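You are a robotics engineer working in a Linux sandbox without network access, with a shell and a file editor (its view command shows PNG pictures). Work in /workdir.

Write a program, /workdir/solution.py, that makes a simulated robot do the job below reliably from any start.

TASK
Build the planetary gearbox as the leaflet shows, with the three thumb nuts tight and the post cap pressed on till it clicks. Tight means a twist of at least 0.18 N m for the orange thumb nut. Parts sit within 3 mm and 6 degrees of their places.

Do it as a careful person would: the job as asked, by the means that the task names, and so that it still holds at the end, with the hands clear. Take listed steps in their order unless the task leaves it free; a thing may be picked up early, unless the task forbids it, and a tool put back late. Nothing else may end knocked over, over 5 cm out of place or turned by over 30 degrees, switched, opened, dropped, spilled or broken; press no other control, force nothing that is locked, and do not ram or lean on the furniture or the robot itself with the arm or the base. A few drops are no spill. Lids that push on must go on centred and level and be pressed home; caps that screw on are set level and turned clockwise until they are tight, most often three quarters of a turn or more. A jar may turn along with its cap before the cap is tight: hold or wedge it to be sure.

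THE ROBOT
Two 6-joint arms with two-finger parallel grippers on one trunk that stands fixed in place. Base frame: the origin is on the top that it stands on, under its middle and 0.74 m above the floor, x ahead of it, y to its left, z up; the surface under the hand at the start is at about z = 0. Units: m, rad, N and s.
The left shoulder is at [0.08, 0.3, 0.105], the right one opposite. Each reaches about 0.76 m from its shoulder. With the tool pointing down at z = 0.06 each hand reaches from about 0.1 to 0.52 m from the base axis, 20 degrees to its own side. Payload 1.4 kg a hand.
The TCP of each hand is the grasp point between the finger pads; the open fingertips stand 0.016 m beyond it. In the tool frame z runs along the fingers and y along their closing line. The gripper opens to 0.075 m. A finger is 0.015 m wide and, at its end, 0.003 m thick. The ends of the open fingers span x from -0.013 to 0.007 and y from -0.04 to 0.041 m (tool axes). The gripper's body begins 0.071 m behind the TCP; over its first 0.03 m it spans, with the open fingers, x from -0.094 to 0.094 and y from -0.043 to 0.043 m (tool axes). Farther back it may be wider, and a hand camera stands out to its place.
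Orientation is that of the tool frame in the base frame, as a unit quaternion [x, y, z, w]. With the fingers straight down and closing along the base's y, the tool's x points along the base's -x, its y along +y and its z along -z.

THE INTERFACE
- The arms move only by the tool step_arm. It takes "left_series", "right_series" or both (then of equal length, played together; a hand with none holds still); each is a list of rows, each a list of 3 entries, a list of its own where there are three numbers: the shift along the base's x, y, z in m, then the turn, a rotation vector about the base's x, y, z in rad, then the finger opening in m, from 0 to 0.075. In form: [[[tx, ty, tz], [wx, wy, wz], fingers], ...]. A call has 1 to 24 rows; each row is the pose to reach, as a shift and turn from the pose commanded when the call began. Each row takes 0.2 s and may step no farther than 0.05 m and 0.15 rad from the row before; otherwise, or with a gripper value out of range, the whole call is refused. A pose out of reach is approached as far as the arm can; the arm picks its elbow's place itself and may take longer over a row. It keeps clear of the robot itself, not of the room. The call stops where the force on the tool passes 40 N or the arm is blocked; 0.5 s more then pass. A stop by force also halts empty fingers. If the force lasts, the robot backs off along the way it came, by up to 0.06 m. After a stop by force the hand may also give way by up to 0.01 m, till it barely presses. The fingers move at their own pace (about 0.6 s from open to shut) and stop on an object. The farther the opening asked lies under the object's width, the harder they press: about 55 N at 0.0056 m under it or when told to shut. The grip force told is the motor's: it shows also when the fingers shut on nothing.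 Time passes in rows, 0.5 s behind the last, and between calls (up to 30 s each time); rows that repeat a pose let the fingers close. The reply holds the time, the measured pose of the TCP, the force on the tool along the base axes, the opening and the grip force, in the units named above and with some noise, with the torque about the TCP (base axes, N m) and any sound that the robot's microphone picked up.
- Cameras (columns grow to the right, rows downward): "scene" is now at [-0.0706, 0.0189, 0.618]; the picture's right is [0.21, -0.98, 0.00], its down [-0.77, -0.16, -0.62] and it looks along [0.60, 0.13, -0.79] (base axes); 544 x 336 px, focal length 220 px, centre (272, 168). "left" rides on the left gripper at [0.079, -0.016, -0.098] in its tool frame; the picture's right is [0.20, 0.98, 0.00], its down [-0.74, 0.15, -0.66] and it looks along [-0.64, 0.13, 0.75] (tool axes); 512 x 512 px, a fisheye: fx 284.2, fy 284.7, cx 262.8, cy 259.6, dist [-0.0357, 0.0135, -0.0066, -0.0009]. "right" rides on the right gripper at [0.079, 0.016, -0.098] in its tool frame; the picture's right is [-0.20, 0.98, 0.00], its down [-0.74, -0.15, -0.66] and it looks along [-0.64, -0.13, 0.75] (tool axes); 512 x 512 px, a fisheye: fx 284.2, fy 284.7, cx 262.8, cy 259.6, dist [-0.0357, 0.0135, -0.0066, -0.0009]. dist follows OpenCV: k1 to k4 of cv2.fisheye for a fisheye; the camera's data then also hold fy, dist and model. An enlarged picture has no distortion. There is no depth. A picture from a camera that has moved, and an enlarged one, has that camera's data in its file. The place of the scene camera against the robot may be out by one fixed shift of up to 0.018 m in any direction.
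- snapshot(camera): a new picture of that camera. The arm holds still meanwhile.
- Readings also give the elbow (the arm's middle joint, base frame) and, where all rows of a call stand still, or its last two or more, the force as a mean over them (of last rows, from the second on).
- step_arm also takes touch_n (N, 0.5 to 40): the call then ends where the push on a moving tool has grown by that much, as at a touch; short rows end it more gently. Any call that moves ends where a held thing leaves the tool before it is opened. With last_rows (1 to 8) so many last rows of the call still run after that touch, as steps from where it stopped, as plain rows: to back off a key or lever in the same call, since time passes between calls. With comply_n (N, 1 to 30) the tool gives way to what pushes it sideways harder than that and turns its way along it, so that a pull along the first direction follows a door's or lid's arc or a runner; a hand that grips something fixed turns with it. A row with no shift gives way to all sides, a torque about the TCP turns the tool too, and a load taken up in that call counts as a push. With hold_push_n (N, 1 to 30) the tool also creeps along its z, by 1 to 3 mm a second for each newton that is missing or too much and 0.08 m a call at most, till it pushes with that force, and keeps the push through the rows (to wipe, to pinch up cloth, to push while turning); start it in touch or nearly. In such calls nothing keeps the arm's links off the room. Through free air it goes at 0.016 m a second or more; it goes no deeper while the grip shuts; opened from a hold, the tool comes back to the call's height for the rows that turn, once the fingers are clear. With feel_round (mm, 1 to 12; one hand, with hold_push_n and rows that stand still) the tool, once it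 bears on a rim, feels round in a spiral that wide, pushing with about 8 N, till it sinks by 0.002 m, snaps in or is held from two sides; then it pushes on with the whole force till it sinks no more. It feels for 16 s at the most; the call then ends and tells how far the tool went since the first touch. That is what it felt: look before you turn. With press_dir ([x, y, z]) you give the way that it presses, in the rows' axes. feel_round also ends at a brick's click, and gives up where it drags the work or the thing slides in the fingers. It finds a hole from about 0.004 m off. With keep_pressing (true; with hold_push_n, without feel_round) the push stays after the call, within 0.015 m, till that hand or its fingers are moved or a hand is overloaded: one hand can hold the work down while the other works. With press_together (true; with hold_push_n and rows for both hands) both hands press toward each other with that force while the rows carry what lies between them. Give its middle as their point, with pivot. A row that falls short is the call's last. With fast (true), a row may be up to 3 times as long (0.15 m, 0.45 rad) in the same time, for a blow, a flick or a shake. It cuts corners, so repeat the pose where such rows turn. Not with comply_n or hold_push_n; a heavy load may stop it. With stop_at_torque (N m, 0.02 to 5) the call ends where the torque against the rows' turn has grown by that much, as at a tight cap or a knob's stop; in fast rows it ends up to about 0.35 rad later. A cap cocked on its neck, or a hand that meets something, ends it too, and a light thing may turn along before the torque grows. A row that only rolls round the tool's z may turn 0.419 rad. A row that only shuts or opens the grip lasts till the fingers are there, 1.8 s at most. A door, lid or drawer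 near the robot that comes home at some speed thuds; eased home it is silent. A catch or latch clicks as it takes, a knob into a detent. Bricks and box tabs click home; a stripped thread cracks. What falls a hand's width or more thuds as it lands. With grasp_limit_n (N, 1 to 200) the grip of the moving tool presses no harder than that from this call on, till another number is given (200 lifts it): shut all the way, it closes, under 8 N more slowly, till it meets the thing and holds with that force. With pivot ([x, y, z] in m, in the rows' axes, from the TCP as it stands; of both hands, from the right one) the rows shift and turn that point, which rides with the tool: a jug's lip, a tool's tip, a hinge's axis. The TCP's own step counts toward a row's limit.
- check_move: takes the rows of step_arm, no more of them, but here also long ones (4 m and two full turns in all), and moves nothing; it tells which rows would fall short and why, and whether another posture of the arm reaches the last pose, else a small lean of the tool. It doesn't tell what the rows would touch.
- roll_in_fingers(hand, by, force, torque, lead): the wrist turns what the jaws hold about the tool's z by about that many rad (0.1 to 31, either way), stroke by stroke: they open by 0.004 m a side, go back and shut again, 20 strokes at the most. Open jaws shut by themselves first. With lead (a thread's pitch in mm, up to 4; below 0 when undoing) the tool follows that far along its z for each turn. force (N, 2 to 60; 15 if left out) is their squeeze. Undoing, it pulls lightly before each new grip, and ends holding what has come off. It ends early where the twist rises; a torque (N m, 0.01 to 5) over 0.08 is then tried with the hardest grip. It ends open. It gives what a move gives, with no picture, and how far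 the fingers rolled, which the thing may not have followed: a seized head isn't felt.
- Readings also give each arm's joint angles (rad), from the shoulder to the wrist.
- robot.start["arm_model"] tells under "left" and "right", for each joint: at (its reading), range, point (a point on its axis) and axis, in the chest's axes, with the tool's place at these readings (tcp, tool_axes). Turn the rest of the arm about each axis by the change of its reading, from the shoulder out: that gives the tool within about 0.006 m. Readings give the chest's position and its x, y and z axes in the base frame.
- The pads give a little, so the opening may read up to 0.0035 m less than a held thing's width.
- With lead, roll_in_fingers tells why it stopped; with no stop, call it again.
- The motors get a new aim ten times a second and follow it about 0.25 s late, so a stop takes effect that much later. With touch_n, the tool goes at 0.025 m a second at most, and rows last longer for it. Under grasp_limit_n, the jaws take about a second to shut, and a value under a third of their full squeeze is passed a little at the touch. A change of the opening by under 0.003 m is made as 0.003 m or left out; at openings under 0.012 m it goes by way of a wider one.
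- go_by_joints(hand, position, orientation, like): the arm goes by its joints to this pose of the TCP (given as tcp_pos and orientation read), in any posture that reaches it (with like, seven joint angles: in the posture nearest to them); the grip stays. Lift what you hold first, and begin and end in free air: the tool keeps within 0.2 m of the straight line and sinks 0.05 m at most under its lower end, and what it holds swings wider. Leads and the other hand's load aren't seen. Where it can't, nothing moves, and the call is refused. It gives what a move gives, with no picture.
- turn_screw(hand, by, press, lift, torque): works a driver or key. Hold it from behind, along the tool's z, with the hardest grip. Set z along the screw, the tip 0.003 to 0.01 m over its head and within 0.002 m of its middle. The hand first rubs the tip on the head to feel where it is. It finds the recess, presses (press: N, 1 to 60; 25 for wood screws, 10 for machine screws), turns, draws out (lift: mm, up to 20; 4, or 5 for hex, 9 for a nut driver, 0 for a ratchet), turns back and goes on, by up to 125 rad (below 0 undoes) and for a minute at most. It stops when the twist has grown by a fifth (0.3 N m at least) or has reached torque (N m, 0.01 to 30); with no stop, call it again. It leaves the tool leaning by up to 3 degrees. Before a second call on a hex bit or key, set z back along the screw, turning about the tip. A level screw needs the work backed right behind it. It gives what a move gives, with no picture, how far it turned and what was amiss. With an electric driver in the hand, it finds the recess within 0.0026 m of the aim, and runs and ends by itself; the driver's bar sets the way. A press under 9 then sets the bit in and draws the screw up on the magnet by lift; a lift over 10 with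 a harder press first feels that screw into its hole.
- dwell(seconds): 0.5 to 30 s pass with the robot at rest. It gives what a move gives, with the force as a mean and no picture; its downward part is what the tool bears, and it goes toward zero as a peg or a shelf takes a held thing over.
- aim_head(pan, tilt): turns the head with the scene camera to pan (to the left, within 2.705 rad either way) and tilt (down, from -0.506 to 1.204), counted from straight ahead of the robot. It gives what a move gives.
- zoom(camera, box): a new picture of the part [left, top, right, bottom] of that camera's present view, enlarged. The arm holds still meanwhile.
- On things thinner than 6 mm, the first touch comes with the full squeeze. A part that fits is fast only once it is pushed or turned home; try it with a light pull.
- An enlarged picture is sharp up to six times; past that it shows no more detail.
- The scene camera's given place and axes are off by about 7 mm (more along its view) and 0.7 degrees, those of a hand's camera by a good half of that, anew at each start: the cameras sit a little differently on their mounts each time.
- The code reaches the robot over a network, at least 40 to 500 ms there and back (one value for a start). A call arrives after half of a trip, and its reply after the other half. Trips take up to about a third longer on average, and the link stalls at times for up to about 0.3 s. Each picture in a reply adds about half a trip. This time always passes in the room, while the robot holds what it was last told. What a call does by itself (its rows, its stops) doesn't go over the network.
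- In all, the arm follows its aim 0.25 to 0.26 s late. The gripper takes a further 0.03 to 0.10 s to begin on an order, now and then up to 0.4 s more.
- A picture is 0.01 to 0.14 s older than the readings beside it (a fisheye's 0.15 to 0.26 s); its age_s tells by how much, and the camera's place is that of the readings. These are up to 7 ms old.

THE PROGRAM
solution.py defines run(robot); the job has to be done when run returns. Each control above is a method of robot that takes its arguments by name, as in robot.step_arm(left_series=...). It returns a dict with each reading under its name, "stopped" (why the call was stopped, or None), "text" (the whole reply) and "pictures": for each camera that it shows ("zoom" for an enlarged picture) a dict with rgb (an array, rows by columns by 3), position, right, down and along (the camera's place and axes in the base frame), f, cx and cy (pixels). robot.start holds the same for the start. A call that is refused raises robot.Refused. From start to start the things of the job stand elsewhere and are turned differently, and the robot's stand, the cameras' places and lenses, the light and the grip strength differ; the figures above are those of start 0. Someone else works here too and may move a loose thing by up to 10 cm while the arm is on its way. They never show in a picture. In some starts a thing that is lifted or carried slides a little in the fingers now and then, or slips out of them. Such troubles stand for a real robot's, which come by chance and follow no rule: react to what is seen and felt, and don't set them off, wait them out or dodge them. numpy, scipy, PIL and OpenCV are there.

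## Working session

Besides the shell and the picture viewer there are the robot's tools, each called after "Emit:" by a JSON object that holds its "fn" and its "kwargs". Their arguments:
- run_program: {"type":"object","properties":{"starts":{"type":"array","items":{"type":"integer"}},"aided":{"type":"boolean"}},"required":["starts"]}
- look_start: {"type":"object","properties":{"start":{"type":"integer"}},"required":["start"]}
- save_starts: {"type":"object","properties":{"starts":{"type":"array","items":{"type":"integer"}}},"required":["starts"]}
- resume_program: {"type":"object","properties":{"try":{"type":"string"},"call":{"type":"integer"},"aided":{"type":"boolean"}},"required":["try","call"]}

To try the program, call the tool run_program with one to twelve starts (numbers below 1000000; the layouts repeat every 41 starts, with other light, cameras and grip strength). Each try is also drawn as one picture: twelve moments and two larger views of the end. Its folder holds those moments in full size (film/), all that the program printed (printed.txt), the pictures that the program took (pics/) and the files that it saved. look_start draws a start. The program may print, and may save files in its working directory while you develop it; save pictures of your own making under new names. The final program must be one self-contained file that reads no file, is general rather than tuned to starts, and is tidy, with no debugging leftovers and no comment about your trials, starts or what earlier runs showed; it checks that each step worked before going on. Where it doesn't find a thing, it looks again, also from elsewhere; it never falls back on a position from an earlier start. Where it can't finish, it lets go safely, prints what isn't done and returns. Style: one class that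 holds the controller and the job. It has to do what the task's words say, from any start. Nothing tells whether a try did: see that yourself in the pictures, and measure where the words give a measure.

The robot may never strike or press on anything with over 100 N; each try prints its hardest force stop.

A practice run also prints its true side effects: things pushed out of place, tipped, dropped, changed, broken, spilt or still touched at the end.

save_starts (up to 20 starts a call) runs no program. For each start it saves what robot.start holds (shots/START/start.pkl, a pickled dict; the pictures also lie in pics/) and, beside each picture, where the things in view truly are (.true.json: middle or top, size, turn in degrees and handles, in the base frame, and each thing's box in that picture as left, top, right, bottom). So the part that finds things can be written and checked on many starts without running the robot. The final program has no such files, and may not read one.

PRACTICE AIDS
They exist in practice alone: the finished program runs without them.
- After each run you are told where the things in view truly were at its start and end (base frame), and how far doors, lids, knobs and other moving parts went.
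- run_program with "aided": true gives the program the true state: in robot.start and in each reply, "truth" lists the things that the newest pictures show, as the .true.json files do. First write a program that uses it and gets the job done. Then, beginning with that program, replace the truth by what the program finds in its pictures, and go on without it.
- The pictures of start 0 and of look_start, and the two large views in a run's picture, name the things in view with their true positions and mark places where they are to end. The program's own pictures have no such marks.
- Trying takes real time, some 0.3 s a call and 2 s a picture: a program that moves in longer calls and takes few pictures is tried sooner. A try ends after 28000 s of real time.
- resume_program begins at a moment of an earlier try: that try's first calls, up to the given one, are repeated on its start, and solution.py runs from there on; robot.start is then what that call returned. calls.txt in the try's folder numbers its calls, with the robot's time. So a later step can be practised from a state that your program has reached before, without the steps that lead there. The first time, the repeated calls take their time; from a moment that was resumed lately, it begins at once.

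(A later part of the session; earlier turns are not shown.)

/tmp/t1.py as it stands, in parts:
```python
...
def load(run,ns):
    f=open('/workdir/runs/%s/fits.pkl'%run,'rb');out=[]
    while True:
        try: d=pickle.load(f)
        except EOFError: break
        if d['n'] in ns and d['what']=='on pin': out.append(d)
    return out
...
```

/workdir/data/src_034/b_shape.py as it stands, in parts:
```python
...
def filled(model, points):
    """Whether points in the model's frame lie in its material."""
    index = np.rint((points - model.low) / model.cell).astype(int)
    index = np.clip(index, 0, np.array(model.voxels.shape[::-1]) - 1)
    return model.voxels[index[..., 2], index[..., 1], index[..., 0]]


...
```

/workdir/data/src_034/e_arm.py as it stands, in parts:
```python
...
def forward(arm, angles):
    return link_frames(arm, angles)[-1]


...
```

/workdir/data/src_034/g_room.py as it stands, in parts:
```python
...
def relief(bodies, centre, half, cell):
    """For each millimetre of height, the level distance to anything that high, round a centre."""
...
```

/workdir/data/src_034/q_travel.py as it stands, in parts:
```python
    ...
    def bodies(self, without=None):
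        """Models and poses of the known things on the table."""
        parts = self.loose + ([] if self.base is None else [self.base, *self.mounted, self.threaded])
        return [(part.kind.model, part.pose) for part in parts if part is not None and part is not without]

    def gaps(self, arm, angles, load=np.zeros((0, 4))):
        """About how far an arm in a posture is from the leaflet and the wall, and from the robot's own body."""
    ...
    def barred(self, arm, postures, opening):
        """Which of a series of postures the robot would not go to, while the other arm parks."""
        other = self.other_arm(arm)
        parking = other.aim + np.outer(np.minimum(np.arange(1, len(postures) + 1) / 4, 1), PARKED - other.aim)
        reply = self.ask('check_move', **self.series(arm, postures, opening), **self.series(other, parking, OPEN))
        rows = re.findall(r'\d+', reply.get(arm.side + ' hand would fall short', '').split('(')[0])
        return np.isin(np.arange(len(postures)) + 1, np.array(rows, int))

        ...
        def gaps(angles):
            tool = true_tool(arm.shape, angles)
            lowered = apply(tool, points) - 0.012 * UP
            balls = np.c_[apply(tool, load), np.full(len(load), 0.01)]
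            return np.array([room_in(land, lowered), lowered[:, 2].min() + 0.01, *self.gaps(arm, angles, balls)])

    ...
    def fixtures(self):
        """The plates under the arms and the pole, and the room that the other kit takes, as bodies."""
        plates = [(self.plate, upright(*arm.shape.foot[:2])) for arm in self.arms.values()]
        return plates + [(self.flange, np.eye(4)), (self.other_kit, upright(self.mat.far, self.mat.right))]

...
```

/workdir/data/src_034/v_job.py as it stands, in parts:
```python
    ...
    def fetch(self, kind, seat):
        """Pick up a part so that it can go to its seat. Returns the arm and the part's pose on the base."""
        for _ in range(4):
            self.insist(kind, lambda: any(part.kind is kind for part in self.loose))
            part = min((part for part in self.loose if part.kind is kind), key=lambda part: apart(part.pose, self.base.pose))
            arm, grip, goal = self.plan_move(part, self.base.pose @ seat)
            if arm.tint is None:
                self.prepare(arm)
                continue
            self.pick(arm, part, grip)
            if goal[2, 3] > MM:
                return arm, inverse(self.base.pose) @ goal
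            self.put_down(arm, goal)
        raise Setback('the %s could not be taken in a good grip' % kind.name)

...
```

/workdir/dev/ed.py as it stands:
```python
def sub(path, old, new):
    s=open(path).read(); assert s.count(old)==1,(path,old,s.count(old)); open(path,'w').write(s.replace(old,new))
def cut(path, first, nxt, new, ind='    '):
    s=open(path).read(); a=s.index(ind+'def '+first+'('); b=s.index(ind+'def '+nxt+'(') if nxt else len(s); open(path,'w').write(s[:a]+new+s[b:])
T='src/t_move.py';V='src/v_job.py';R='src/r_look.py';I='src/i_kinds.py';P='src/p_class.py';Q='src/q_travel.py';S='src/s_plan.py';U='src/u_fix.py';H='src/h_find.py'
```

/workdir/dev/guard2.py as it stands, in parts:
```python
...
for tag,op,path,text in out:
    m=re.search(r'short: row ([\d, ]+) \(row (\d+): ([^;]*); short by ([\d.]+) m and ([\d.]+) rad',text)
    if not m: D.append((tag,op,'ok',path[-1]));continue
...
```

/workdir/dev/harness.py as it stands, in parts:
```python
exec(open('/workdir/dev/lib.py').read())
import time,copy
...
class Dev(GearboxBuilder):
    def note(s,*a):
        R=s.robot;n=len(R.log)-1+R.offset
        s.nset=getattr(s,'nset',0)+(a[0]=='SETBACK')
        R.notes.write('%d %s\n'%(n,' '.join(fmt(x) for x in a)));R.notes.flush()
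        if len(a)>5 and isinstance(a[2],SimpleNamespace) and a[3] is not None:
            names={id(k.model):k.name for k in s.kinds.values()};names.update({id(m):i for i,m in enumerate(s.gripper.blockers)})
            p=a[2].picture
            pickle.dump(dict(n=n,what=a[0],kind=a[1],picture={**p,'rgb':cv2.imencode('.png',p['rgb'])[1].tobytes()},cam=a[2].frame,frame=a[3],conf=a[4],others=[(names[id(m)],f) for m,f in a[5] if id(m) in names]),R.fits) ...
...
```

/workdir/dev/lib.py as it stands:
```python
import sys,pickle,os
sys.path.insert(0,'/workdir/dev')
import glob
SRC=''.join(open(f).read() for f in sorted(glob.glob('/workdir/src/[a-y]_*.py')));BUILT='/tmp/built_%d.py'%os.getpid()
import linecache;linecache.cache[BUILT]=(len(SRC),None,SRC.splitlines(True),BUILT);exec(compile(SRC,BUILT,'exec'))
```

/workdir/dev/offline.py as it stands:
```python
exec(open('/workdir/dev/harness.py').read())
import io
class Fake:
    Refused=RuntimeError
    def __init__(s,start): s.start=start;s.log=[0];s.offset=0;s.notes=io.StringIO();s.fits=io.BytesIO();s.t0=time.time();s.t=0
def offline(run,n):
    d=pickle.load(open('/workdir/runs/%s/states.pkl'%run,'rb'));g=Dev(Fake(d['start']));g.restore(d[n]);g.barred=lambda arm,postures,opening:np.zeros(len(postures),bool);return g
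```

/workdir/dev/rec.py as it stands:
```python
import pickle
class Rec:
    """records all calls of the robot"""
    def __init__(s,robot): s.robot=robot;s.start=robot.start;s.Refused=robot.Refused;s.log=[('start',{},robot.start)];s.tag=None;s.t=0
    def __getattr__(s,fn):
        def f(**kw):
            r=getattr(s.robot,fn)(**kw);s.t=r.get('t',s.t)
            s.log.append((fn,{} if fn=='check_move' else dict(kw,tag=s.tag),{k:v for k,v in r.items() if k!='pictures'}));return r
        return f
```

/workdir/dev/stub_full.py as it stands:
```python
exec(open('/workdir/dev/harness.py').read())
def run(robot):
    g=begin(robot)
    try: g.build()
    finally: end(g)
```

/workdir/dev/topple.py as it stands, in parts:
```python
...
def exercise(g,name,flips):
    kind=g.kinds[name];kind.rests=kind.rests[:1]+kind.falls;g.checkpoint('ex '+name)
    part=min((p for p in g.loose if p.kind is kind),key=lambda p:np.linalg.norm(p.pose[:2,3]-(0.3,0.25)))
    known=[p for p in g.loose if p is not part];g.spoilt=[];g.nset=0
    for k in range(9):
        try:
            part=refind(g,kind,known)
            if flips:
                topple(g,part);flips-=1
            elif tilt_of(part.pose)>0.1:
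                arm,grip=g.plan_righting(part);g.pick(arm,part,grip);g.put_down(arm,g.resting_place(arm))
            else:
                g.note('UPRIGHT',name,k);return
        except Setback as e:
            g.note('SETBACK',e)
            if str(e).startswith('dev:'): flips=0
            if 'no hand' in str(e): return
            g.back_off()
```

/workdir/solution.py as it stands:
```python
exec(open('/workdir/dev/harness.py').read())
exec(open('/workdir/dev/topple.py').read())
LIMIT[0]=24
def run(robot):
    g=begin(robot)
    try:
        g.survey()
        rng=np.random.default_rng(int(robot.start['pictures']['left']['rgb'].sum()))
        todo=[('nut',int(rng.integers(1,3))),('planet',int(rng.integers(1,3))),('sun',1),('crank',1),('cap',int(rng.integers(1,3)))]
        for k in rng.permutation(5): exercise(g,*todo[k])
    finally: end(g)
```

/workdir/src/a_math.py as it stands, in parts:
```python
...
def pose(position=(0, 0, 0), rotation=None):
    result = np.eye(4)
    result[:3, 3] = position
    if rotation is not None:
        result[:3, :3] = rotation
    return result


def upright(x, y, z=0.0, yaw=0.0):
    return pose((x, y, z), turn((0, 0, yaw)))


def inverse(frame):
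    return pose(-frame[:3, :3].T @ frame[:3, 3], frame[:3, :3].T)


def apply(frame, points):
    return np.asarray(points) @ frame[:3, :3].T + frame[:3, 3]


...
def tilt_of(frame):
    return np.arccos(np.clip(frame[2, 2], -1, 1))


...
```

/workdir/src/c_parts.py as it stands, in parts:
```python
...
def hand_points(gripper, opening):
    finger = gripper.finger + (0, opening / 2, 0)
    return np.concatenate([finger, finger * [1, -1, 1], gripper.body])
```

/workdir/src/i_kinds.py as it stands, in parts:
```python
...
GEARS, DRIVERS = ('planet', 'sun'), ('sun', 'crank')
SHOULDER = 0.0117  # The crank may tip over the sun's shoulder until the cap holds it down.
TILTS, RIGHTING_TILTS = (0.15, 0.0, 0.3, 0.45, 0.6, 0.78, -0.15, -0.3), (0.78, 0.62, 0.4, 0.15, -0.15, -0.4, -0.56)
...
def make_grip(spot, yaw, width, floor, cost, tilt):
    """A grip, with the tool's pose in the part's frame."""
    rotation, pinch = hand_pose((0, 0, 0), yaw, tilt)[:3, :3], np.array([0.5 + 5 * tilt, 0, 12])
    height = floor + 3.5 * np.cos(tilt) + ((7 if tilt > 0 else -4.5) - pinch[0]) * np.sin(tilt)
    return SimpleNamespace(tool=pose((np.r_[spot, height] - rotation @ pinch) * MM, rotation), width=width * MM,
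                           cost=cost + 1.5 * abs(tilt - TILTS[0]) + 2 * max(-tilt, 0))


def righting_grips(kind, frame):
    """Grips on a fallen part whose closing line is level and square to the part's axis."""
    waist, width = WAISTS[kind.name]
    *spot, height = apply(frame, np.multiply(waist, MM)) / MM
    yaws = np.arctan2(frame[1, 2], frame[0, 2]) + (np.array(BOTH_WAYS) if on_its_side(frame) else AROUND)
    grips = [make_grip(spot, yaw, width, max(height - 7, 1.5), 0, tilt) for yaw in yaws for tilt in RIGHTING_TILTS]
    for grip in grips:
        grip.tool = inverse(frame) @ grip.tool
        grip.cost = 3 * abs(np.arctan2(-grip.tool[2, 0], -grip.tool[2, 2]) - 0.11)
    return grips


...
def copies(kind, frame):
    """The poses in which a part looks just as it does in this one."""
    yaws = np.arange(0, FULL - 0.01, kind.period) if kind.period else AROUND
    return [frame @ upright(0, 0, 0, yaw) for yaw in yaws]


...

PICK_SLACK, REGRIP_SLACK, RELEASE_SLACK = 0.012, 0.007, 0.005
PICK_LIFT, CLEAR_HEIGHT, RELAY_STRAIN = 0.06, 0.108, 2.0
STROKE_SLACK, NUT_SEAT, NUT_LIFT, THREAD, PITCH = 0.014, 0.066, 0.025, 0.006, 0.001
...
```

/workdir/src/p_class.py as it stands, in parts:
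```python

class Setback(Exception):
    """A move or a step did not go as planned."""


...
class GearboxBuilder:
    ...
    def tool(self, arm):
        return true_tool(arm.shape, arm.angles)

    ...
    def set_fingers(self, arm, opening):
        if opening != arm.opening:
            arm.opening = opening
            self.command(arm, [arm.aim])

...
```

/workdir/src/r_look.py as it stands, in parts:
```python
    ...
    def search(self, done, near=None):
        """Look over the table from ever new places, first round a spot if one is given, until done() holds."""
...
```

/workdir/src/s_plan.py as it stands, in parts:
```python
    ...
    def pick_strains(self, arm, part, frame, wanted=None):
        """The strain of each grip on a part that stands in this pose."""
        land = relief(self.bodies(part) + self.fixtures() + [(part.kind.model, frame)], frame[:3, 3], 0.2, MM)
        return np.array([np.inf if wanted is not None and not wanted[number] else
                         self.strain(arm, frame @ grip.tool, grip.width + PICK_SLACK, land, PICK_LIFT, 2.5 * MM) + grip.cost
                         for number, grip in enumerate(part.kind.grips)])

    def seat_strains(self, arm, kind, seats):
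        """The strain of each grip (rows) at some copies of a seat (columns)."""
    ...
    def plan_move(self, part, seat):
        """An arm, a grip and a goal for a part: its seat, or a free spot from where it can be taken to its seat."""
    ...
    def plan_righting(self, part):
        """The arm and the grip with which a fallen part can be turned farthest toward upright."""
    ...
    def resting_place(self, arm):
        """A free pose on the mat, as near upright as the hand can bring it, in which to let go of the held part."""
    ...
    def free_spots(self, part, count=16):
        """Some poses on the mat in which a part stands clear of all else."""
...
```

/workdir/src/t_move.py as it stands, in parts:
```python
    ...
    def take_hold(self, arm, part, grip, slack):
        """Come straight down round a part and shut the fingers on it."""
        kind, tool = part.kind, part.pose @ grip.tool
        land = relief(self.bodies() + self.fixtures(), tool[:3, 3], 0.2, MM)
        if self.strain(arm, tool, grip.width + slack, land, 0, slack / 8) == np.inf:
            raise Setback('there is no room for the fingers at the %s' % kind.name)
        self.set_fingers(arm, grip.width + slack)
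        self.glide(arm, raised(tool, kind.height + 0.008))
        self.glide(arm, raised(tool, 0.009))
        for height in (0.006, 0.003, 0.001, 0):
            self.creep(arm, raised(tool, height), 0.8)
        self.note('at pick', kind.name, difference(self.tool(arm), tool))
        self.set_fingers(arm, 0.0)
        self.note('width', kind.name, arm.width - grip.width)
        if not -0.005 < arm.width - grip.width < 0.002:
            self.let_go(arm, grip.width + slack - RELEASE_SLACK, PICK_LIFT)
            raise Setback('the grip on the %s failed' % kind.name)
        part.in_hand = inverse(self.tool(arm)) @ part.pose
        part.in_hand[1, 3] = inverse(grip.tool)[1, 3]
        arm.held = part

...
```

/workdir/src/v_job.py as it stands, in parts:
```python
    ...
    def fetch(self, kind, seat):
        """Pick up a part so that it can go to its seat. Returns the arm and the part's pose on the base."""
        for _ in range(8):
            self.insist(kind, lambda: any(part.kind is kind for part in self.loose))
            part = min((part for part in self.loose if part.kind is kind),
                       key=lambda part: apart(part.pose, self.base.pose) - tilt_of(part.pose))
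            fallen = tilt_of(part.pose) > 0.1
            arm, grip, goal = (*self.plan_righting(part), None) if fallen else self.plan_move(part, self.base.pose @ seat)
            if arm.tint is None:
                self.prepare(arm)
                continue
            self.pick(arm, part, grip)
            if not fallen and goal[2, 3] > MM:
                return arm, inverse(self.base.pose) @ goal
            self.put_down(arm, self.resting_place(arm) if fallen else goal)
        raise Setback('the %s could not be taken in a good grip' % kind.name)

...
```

```bash
cd /workdir; ls data/src_034 | head -3; cat > /tmp/t3.py <<'E'
import glob
src=open('/workdir/dev/lib.py').read().replace('/workdir/src/','/workdir/data/src_034/')
h=open('/workdir/dev/harness.py').read().replace("exec(open('/workdir/dev/lib.py').read())",'')
exec(src);exec(h);exec(open('/workdir/dev/offline.py').read().replace("exec(open('/workdir/dev/harness.py').read())",''))
L=pickle.load(open('/workdir/runs/034_start88/log.pkl','rb'))
g=offline('034_start88',1407)
k=[1408]
def barred(arm,postures,opening):
    r=L[k[0]][2];k[0]+=1
    rows = re.findall(r'\d+', r.get(arm.side + ' hand would fall short', '').split('(')[0])
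    t=forward(arm.nominal,postures[6]);q=postures[6]
    m=re.search(r'row ([\d, ]+) \(row (\d+): ([^;]*); short by ([\d.]+) m',r['text'])
    if t[1,3]<-0.25 and t[2,3]<0.05: print(k[0],arm.side,np.degrees(np.arctan2(-t[1,0],-t[0,0])).round(),round(np.arccos(-t[2,2]),2),np.degrees(q).round(),'own %.0f'%(g.gaps(arm,q)[1]*1e3),(m[1][:14],m[4]) if m else 'OK')
    return np.isin(np.arange(len(postures)) + 1, np.array(rows, int))
g.barred=barred
part=[p for p in g.loose if p.kind.name=='nut'][0]
try: g.plan_move(part,g.base.pose@upright(*STUDS[0]*MM,0.066))
except Exception as e: print(e,k)
E
python /tmp/t3.py 2>&1 | head -80
```

```text
a_math.py
b_shape.py
c_parts.py
1409 right 21.0 0.15 [-11. -39. 139.  73.  -5. -31.] own -20 ('6, 7, 8, 9, 10', '0.016')
1410 right 21.0 0.0 [ -5. -29. 136.  72.   0. -26.] own -24 ('6, 7, 8, 9, 10', '0.007')
1411 right 21.0 0.3 [-20. -49. 142.  74. -11. -40.] own -10 ('6, 7, 8, 9, 10', '0.017')
1412 right 21.0 0.45 [-34. -57. 144.  77. -21. -52.] own -17 ('6, 7, 8, 9, 10', '0.019')
1413 right 21.0 0.6 [-55. -58. 146.  83. -33. -73.] own -22 ('6, 7, 8, 9, 10', '0.035')
1414 right 21.0 0.15 [ -0. -18. 133.  73.   3. -22.] own -21 ('7, 8, 9, 10, 1', '0.06')
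1415 right 21.0 0.3 [  2.  -8. 129.  75.   5. -18.] own -22 ('7, 8, 9, 10, 1', '0.06')
1416 right 36.0 0.15 [ -9. -40. 140.  74.  -6. -44.] own -7 ('6, 7, 8, 9, 10', '0.021')
1417 right 36.0 0.0 [ -0. -30. 137.  73.   0. -36.] own -2 ('6, 7, 8, 9, 10', '0.016')
1418 right 36.0 0.3 [-21. -47. 141.  76. -14. -56.] own -16 ('6, 7, 8, 9, 10', '0.027')
1419 right 36.0 0.45 [-37. -50. 143.  80. -25. -72.] own -22 ('6, 7, 8, 9, 10', '0.033')
1420 right 36.0 0.15 [  6. -21. 134.  74.   4. -30.] own -3 ('6, 7, 8, 9, 10', '0.012')
1421 right 36.0 0.3 [ 10. -11. 131.  75.   8. -25.] own -7 ('6, 7, 8, 9, 10', '0.009')
1422 right 51.0 0.15 [ -7. -40. 140.  76.  -7. -58.] own -15 ('6, 7, 8, 9, 10', '0.028')
1423 right 51.0 0.0 [  4. -33. 138.  75.   0. -47.] own -7 ('6, 7, 8, 9, 10', '0.025')
1424 right 51.0 0.3 [-21. -45. 141.  79. -16. -72.] own -21 ('6, 7, 8, 9, 10', '0.031')
1425 right 51.0 0.15 [ 12. -24. 136.  74.   5. -39.] own 2 ('6, 7, 8, 9, 10', '0.022')
1426 right 51.0 0.3 [ 17. -14. 133.  75.  10. -33.] own 9 ('6, 7, 8, 9, 10', '0.019')
1427 right 66.0 0.15 [ -6. -41. 140.  78.  -8. -72.] own -20 ('6, 7, 8, 9, 10', '0.03')
1428 right 66.0 0.0 [  7. -36. 139.  76.   0. -59.] own -15 ('6, 7, 8, 9, 10', '0.028')
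1429 right 66.0 0.15 [ 17. -28. 138.  76.   6. -49.] own -9 ('6, 7, 8, 9, 10', '0.028')
1430 right 66.0 0.3 [ 25. -19. 136.  75.  11. -40.] own -1 ('6, 7, 8, 9, 10', '0.027')
1431 right 81.0 0.0 [ 10. -39. 141.  79.   0. -71.] own -21 ('6, 7, 8, 9, 10', '0.03')
1432 right 81.0 0.15 [ 22. -33. 140.  77.   7. -58.] own -18 ('6, 7, 8, 9, 10', '0.031')
1433 right 81.0 0.3 [ 32. -24. 139.  76.  13. -48.] own -12 ('6, 7, 8, 9, 10', '0.033')
1434 right -114.0 0.0 [-42. -39. 141.  79.   0.  71.] own -21 ('6, 7, 8, 9, 10', '0.031')
1435 right -99.0 0.15 [-27. -41. 140.  78.   8.  72.] own -20 ('6, 7, 8, 9, 10', '0.031')
1436 right -99.0 0.0 [-40. -36. 139.  76.   0.  59.] own -15 ('6, 7, 8, 9, 10', '0.03')
1437 right -84.0 0.15 [-25. -40. 140.  76.   7.  58.] own -15 ('6, 7, 8, 9, 10', '0.027')
1438 right -84.0 0.0 [-36. -33. 138.  75.   0.  47.] own -7 ('6, 7, 8, 9, 10', '0.025')
1439 right -84.0 0.3 [-11. -45. 141.  79.  16.  72.] own -21 ('6, 7, 8, 9, 10', '0.032')
1440 right -84.0 0.15 [-44. -24. 136.  74.  -5.  39.] own 2 ('6, 7, 8, 9, 10', '0.022')
1441 right -69.0 0.15 [-24. -40. 140.  74.   6.  45.] own -7 ('6, 7, 8, 9, 10', '0.019')
1442 right -69.0 0.0 [-32. -30. 137.  73.   0.  36.] own 3 ('6, 7, 8, 9, 10', '0.016')
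1443 right -69.0 0.3 [-12. -47. 141.  76.  14.  56.] own -16 ('6, 7, 8, 9, 10', '0.023')
1444 right -69.0 0.45 [  5. -50. 143.  80.  25.  72.] own -22 ('6, 7, 8, 9, 10', '0.032')
1445 right -69.0 0.15 [-38. -21. 134.  74.  -4.  30.] own 13 ('6, 7, 8, 9, 10', '0.012')
1446 right -54.0 0.15 [-22. -39. 139.  73.   5.  32.] own 1 ('6, 7, 8, 9, 10', '0.005')
1447 right -54.0 0.0 [-28. -29. 136.  72.   0.  26.] own 9 ('10, 11, 12, 15', '0.005')
1448 right -54.0 0.3 [-13. -49. 142.  74.  11.  40.] own -9 ('6, 7, 8, 9, 10', '0.011')
1449 right -54.0 0.45 [  2. -57. 144.  77.  21.  52.] own -17 ('6, 7, 8, 9, 10', '0.016')
1450 right -54.0 0.6 [ 22. -58. 146.  83.  33.  73.] own -22 ('6, 7, 8, 9, 10', '0.036')
1451 right -39.0 0.15 [-20. -39. 139.  71.   3.  19.] own -13 ('7, 8, 9, 10, 1', '0.035')
1452 right -39.0 0.0 [-23. -27. 136.  72.   0.  15.] own -12 ('7, 8, 9, 10, 1', '0.027')
1453 right -39.0 0.3 [-14. -51. 143.  73.   7.  24.] own -23 ('7, 8, 9, 10, 1', '0.051')
1660 left -98.0 0.64 [-69.  54.  37.  56.  17.  24.] own 65 ('4, 5, 6, 7, 8,', '0.029')
1661 left -83.0 0.64 [-71.  51.  44.  49.   8.  10.] own 65 ('4, 5, 6, 7, 8,', '0.03')
1662 left -67.0 0.64 [-73.  50.  45.  48.  -2.  -4.] own 68 ('4, 5, 6, 7, 8,', '0.031')
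1663 left -52.0 0.64 [-74.  52.  42.  51. -11. -18.] own 62 ('5, 6, 7, 8, 9,', '0.058')
1664 right 50.0 0.3 [ 14. -21. 131.  56. -10. -35.] own 19 ('5, 6, 7, 8, 9,', '0.064')
1665 right 50.0 0.45 [  8. -29. 137.  53. -17. -39.] own 20 OK
1666 right 50.0 0.6 [  1. -36. 142.  50. -25. -43.] own 18 OK
1667 right 65.0 0.3 [ 14. -20. 130.  59. -13. -50.] own 50 OK
1668 right 65.0 0.45 [  6. -25. 134.  57. -22. -56.] own 52 OK
1669 right 65.0 0.6 [ -2. -28. 137.  56. -31. -63.] own 55 OK
1675 right 5.0 0.45 [ 18. -33. 139.  49.   6.  12.] own 4 OK
1676 right 5.0 0.6 [ 21. -44. 145.  45.   9.  13.] own -2 OK
1677 right 20.0 0.3 [ 15. -23. 133.  53.  -1.  -4.] own -11 ('4, 5, 6, 7, 8,', '0.028')
1678 right 20.0 0.45 [ 15. -33. 139.  48.  -2.  -5.] own -15 ('4, 5, 6, 7, 8,', '0.029')
1679 right 35.0 0.3 [ 15. -22. 132.  54.  -6. -20.] own -5 ('5, 6, 7, 8, 9,', '0.042')
1680 right 35.0 0.45 [ 11. -32. 138.  50. -10. -22.] own -7 OK
1681 right 35.0 0.6 [  7. -41. 144.  46. -16. -24.] own -13 OK
no hand can take the nut to its place [1681]
```

```bash
cd /workdir; cp -r src data/src_035; python - <<'E'
exec(open('dev/ed.py').read())
sub(I,"""    return SimpleNamespace(tool=pose((np.r_[spot, height] - rotation @ pinch) * MM, rotation), width=width * MM,
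                           cost=cost + 1.5 * abs(tilt - TILTS[0]) + 2 * max(-tilt, 0))
""","""    return SimpleNamespace(tool=pose((np.r_[spot, height] - rotation @ pinch) * MM, rotation), width=width * MM,
                           aside=0.0, cost=cost + 1.5 * abs(tilt - TILTS[0]) + 2 * max(-tilt, 0))


def opening_for(grip, slack):
    return grip.width + 2 * abs(grip.aside) + slack


def sweeping_grips(kind):
    \"\"\"Grips that begin off to one side, so that one finger sweeps the part to the middle as the hand shuts.\"\"\"
    grips = [SimpleNamespace(tool=grip.tool @ pose((0, aside, 0)), width=grip.width, aside=aside, cost=grip.cost + 2.5)
             for grip in kind.grips for aside in (-SWEEP, SWEEP)]
    return [grip for grip in grips if opening_for(grip, PICK_SLACK) <= OPEN]
""")
sub(I,"SHOULDER = 0.0117","PICK_SLACK, REGRIP_SLACK, RELEASE_SLACK, SWEEP = 0.012, 0.007, 0.005, 0.015\nSHOULDER = 0.0117")
sub(P,"PICK_SLACK, REGRIP_SLACK, RELEASE_SLACK = 0.012, 0.007, 0.005\n","")
sub(I,"def righting_grips(kind, frame):","def righting_grips(kind, frame, gripper):")
sub(I,"""        grip.cost = 3 * abs(np.arctan2(-grip.tool[2, 0], -grip.tool[2, 2]) - 0.11)
    return grips
""","""        grip.cost = 3 * abs(np.arctan2(-grip.tool[2, 0], -grip.tool[2, 2]) - 0.11)
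    return [grip for grip in grips if not filled(kind.model, apply(grip.tool, hand_points(gripper, grip.width + 2 * MM))).any()]
""")
cut(S,'plan_move','resting_place','''    def moves_aside(self, part, grips):
        """Ways to take a part from where it is hard to get at, only to put it down again."""
        land = relief(self.bodies() + self.fixtures(), part.pose[:3, 3], 0.2, MM)
        return [(self.strain(arm, part.pose @ grip.tool, opening_for(grip, PICK_SLACK), land, PICK_LIFT, 2 * MM) + grip.cost
                 + hurdle(arm), arm, grip, None) for arm in self.arms.values() for grip in grips]

    def moves_to_seat(self, part, seat):
        """Ways to take a standing part to its seat; if these are awkward, also to a free spot first."""
        kind, arms, options = part.kind, list(self.arms.values()), []
        picks = [self.pick_strains(arm, part, part.pose) for arm in arms]
        seats = [self.seat_strains(arm, kind, copies(kind, seat)) for arm in arms]
        for arm, pick, seating in zip(arms, picks, seats):
            row, column = np.unravel_index(np.argmin(pick[:, None] + seating), seating.shape)
            options.append((pick[row] + seating[row, column] + hurdle(arm), arm, kind.grips[row], copies(kind, seat)[column]))
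        if min(option[0] for option in options) > AWKWARD and np.min(picks) < np.inf:
            for frame in self.free_spots(part):
                onward = min(np.min(self.pick_strains(arm, part, frame, seating.min(1) < np.inf) + seating.min(1))
                             + hurdle(arm) for arm, seating in zip(arms, seats))
                for arm, pick in zip(arms, picks) if onward < np.inf else ():
                    strains = pick + self.pick_strains(arm, part, frame, pick < np.inf)
                    options.append((0.6 * strains.min() + hurdle(arm) + onward + RELAY_STRAIN, arm,
                                    kind.grips[np.argmin(strains)], frame))
        return options + (self.moves_aside(part, sweeping_grips(kind)) if np.min(picks) > AWKWARD else [])

    def plan_move(self, part, seat):
        """An arm, a grip and a goal for a part: its seat, a spot on the mat, or None for wherever it can be put down."""
        if tilt_of(part.pose) > 0.1:
            options = self.moves_aside(part, righting_grips(part.kind, part.pose, self.gripper))
        else:
            options = self.moves_to_seat(part, seat)
        strain, arm, grip, goal = min(options, key=lambda option: option[0])
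        self.note('plan', part.kind.name, arm.side, strain, goal, part.pose, part.pose @ grip.tool, grip.aside)
        if strain == np.inf:
            raise Setback('no hand can take the %s to its place' % part.kind.name)
        return arm, grip, goal

''')
sub(P,"PICK_LIFT, CLEAR_HEIGHT, RELAY_STRAIN = 0.06, 0.108, 2.0","PICK_LIFT, CLEAR_HEIGHT, RELAY_STRAIN, AWKWARD = 0.06, 0.108, 2.0, 3.5")
sub(P,"\n\nclass Setback(","""

def hurdle(arm):
    \"\"\"What speaks against an arm: that it has yet to be measured, and that the work lies more to the left.\"\"\"
    return 1.5 * (arm.tint is None) + 0.3 * (arm.side == 'right')


class Setback(""")
sub(V,"""            fallen = tilt_of(part.pose) > 0.1
            arm, grip, goal = (*self.plan_righting(part), None) if fallen else self.plan_move(part, self.base.pose @ seat)
""","""            arm, grip, goal = self.plan_move(part, self.base.pose @ seat)
""")
sub(V,"if not fallen and goal[2, 3] > MM:","if goal is not None and goal[2, 3] > MM:")
sub(V,"self.resting_place(arm) if fallen else goal)","self.resting_place(arm) if goal is None else goal)")
sub(T,"""        kind, tool = part.kind, part.pose @ grip.tool
        land = relief(self.bodies() + self.fixtures(), tool[:3, 3], 0.2, MM)
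        if self.strain(arm, tool, grip.width + slack, land, 0, slack / 8) == np.inf:
            raise Setback('there is no room for the fingers at the %s' % kind.name)
        self.set_fingers(arm, grip.width + slack)
""","""        kind, tool, opening = part.kind, part.pose @ grip.tool, opening_for(grip, slack)
        land = relief(self.bodies() + self.fixtures(), tool[:3, 3], 0.2, MM)
        if self.strain(arm, tool, opening, land, 0, slack / 8) == np.inf:
            raise Setback('there is no room for the fingers at the %s' % kind.name)
        self.set_fingers(arm, opening)
""")
sub(T,"""        self.set_fingers(arm, 0.0)
        self.note('width'""","""        for narrower in np.arange(opening, grip.width + slack, -0.004)[1:]:
            self.set_fingers(arm, narrower)
        self.set_fingers(arm, 0.0)
        self.note('width'""")
sub(T,"part.in_hand[1, 3] = inverse(grip.tool)[1, 3]","part.in_hand[1, 3] = inverse(grip.tool)[1, 3] + grip.aside")
E
cat > /tmp/t.py <<'E'
exec(open('/workdir/dev/offline.py').read())
g=offline('034_start88',1407)
calls=[0]
def barred(arm,postures,opening):
    calls[0]+=1
    return np.array([g.gaps(arm,q)[1]<0.012 for q in postures])
g.barred=barred
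part=[p for p in g.loose if p.kind.name=='nut'][0]
t=time.time()
g.plan_move(part,g.base.pose@upright(*STUDS[0]*MM,0.066))
print(g.robot.notes.getvalue(),calls,time.time()-t)
E
python /tmp/t.py; cat dev/topple.py | head -50
```

```text
def truth_of(g,part_pose):
    T=g.robot.log[-1][2].get('truth') or []
    for fn,kw,r in g.robot.log[::-1]:
        if r.get('truth'): T=r['truth'];break
    t=min(T,key=lambda t:np.linalg.norm(np.array(t['centre'][:2])-part_pose[:2,3]))
    return '%s %s tilt %s yaw %s'%(t['name'],t['centre'],t['tilt'],t['yaw'])
def topple(g,part):
    kind=part.kind;land=relief(g.bodies()+g.fixtures(),part.pose[:3,3],0.25,1.5*MM);arm=g.arms['left'];opts=[]
    for grip in righting_grips(kind,part.pose):
        if filled(kind.model,apply(grip.tool,hand_points(g.gripper,grip.width+2*MM))).any(): continue
        s=g.strain(arm,part.pose@grip.tool,grip.width+PICK_SLACK,land,PICK_LIFT,2.5*MM,False)
        for t2 in (0.74,-0.52):
            f=hand_pose((0,0,0),0,t2)@inverse(grip.tool);opts.append((s*0.3-tilt_of(f),grip,t2))
    s,grip,t2=min(opts,key=lambda o:o[0])
    if s==np.inf: raise Setback('dev: cannot topple')
    g.pick(arm,part,grip);land=relief(g.bodies()+g.fixtures(),(0.3,0.15),0.6,3*MM);opts=[]
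    for spot in g.free_spots(part,24):
        for yaw in AROUND[::2]:
            f=hand_pose((0,0,0),yaw,t2)@part.in_hand;f[:2,3]=spot[:2,3];f=raised(f,-lowest(kind.model,f))
            opts.append((g.strain(arm,f@inverse(part.in_hand),arm.width+0.009,land,PICK_LIFT,5*MM,False)+g.random.uniform(0,1),f))
    s,f=min(opts,key=lambda o:o[0])
    if s==np.inf: raise Setback('dev: no topple spot')
    g.note('TOPPLE',kind.name,f);g.put_down(arm,f)
def refind(g,kind,known):
    g.insist(kind,lambda:g.lacking(kind)<=0)
    part=[p for p in g.loose if p.kind is kind and not any(p is q for q in known)][0]
    g.note('FOUND',kind.name,part.pose,'| truth',truth_of(g,part.pose@pose(kind.middle)));return part
def exercise(g,name,flips):
    kind=g.kinds[name];kind.rests=kind.rests[:1]+kind.falls;g.checkpoint('ex '+name)
    part=min((p for p in g.loose if p.kind is kind),key=lambda p:np.linalg.norm(p.pose[:2,3]-(0.3,0.25)))
    known=[p for p in g.loose if p is not part];g.spoilt=[];g.nset=0
    for k in range(9):
        try:
            part=refind(g,kind,known)
            if flips:
                topple(g,part);flips-=1
            elif tilt_of(part.pose)>0.1:
                arm,grip=g.plan_righting(part);g.pick(arm,part,grip);g.put_down(arm,g.resting_place(arm))
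            else:
                g.note('UPRIGHT',name,k);return
        except Setback as e:
            g.note('SETBACK',e)
            if str(e).startswith('dev:'): flips=0
            if 'no hand' in str(e): return
            g.back_off()Traceback (most recent call last):
  File "<stdin>", line 19, in <module>
  File "<string>", line 2, in sub
AssertionError: ('src/p_class.py', 'PICK_SLACK, REGRIP_SLACK, RELEASE_SLACK = 0.012, 0.007, 0.005\n', 0)
Traceback (most recent call last):
  File "/tmp/t.py", line 10, in <module>
    g.plan_move(part,g.base.pose@upright(*STUDS[0]*MM,0.066))
    ~~~~~~~~~~~^^^^^^^^^^^^^^^^^^^^^^^^^^^^^^^^^^^^^^^^^^^^^^
  File "/tmp/built_9912.py", line 1521, in plan_move
    raise Setback('no hand can take the %s to its place' % kind.name)
Setback: no hand can take the nut to its place
```

```bash
cd /workdir; grep -n "PICK_SLACK, REGRIP\|^PICK_LIFT\|^class \|^STROKE_SLACK" src/*.py; tail -5 src/i_kinds.py; head -8 src/p_class.py
```

```text
src/i_kinds.py:7:PICK_SLACK, REGRIP_SLACK, RELEASE_SLACK, SWEEP = 0.012, 0.007, 0.005, 0.015
src/i_kinds.py:131:PICK_SLACK, REGRIP_SLACK, RELEASE_SLACK = 0.012, 0.007, 0.005
src/i_kinds.py:132:PICK_LIFT, CLEAR_HEIGHT, RELAY_STRAIN = 0.06, 0.108, 2.0
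src/i_kinds.py:133:STROKE_SLACK, NUT_SEAT, NUT_LIFT, THREAD, PITCH = 0.014, 0.066, 0.025, 0.006, 0.001
src/p_class.py:3:class Setback(Exception):
src/p_class.py:7:class Failure(Exception):
src/p_class.py:11:class GearboxBuilder:

PICK_SLACK, REGRIP_SLACK, RELEASE_SLACK = 0.012, 0.007, 0.005
PICK_LIFT, CLEAR_HEIGHT, RELAY_STRAIN = 0.06, 0.108, 2.0
STROKE_SLACK, NUT_SEAT, NUT_LIFT, THREAD, PITCH = 0.014, 0.066, 0.025, 0.006, 0.001
SEAT_TWIST, TIGHT_TWIST, LIGHT_PUSH, FIRM_PUSH, GUARD_ZONE = 0.2, 0.28, 9, 33, 0.05


class Setback(Exception):
    """A move or a step did not go as planned."""


class Failure(Exception):
    """The job cannot go on."""
```

```bash
cd /workdir; python - <<'E'
exec(open('dev/ed.py').read())
sub(I,"PICK_SLACK, REGRIP_SLACK, RELEASE_SLACK = 0.012, 0.007, 0.005\n","")
sub(I,"def righting_grips(kind, frame):","def righting_grips(kind, frame, gripper):")
sub(I,"""        grip.cost = 3 * abs(np.arctan2(-grip.tool[2, 0], -grip.tool[2, 2]) - 0.11)
    return grips
""","""        grip.cost = 3 * abs(np.arctan2(-grip.tool[2, 0], -grip.tool[2, 2]) - 0.11)
    return [grip for grip in grips if not filled(kind.model, apply(grip.tool, hand_points(gripper, grip.width + 2 * MM))).any()]
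""")
cut(S,'plan_move','resting_place','''    def moves_aside(self, part, grips):
        """Ways to take a part from where it is hard to get at, only to put it down again."""
        land = relief(self.bodies() + self.fixtures(), part.pose[:3, 3], 0.2, MM)
        return [(self.strain(arm, part.pose @ grip.tool, opening_for(grip, PICK_SLACK), land, PICK_LIFT, 2 * MM) + grip.cost
                 + hurdle(arm), arm, grip, None) for arm in self.arms.values() for grip in grips]

    def moves_to_seat(self, part, seat):
        """Ways to take a standing part to its seat; if these are awkward, also to a free spot first."""
        kind, arms, options = part.kind, list(self.arms.values()), []
        picks = [self.pick_strains(arm, part, part.pose) for arm in arms]
        seats = [self.seat_strains(arm, kind, copies(kind, seat)) for arm in arms]
        for arm, pick, seating in zip(arms, picks, seats):
            row, column = np.unravel_index(np.argmin(pick[:, None] + seating), seating.shape)
            options.append((pick[row] + seating[row, column] + hurdle(arm), arm, kind.grips[row], copies(kind, seat)[column]))
        if min(option[0] for option in options) > AWKWARD and np.min(picks) < np.inf:
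            for frame in self.free_spots(part):
                onward = min(np.min(self.pick_strains(arm, part, frame, seating.min(1) < np.inf) + seating.min(1))
                             + hurdle(arm) for arm, seating in zip(arms, seats))
                for arm, pick in zip(arms, picks) if onward < np.inf else ():
                    strains = pick + self.pick_strains(arm, part, frame, pick < np.inf)
                    options.append((0.6 * strains.min() + hurdle(arm) + onward + RELAY_STRAIN, arm,
                                    kind.grips[np.argmin(strains)], frame))
        return options + (self.moves_aside(part, sweeping_grips(kind)) if np.min(picks) > AWKWARD else [])

    def plan_move(self, part, seat):
        """An arm, a grip and a goal for a part: its seat, a spot on the mat, or None for wherever it can be put down."""
        if tilt_of(part.pose) > 0.1:
            options = self.moves_aside(part, righting_grips(part.kind, part.pose, self.gripper))
        else:
            options = self.moves_to_seat(part, seat)
        strain, arm, grip, goal = min(options, key=lambda option: option[0])
        self.note('plan', part.kind.name, arm.side, strain, goal, part.pose, part.pose @ grip.tool, grip.aside)
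        if strain == np.inf:
            raise Setback('no hand can take the %s to its place' % part.kind.name)
        return arm, grip, goal

''')
sub(I,"PICK_LIFT, CLEAR_HEIGHT, RELAY_STRAIN = 0.06, 0.108, 2.0","PICK_LIFT, CLEAR_HEIGHT, RELAY_STRAIN, AWKWARD = 0.06, 0.108, 2.0, 3.5")
sub(P,"\n\nclass Setback(","""

def hurdle(arm):
    \"\"\"What speaks against an arm: that it has yet to be measured, and that the work lies more to the left.\"\"\"
    return 1.5 * (arm.tint is None) + 0.3 * (arm.side == 'right')


class Setback(""")
sub(V,"""            fallen = tilt_of(part.pose) > 0.1
            arm, grip, goal = (*self.plan_righting(part), None) if fallen else self.plan_move(part, self.base.pose @ seat)
""","""            arm, grip, goal = self.plan_move(part, self.base.pose @ seat)
""")
sub(V,"if not fallen and goal[2, 3] > MM:","if goal is not None and goal[2, 3] > MM:")
sub(V,"self.resting_place(arm) if fallen else goal)","self.resting_place(arm) if goal is None else goal)")
sub(T,"""        kind, tool = part.kind, part.pose @ grip.tool
        land = relief(self.bodies() + self.fixtures(), tool[:3, 3], 0.2, MM)
        if self.strain(arm, tool, grip.width + slack, land, 0, slack / 8) == np.inf:
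            raise Setback('there is no room for the fingers at the %s' % kind.name)
        self.set_fingers(arm, grip.width + slack)
""","""        kind, tool, opening = part.kind, part.pose @ grip.tool, opening_for(grip, slack)
        land = relief(self.bodies() + self.fixtures(), tool[:3, 3], 0.2, MM)
        if self.strain(arm, tool, opening, land, 0, slack / 8) == np.inf:
            raise Setback('there is no room for the fingers at the %s' % kind.name)
        self.set_fingers(arm, opening)
""")
sub(T,"part.in_hand[1, 3] = inverse(grip.tool)[1, 3]","part.in_hand[1, 3] = inverse(grip.tool)[1, 3] + grip.aside")
E
python /tmp/t.py
```

```text
0 plan nut right 7.005 None (148.7 -326.6 0.0 y21.3 t0.0) (163.2 -322.6 21.5 y-68.7 t171.4) 0.015
 [99] 0.8747477531433105
```

```bash
cd /workdir; python -c "import pyflakes" ; cat src/[a-y]_*.py > /tmp/all.py; python -m pyflakes /tmp/all.py 2>&1 | head; grep -n "plan_righting\|righting_grips" src/*.py; cp dev/stub_full.py solution.py; cp -r src data/src_036
```

```text
python3.13: No module named pyflakes
src/i_kinds.py:61:def righting_grips(kind, frame, gripper):
src/s_plan.py:79:            options = self.moves_aside(part, righting_grips(part.kind, part.pose, self.gripper))
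Traceback (most recent call last):
  File "<string>", line 1, in <module>
    import pyflakes
ModuleNotFoundError: No module named 'pyflakes'
```

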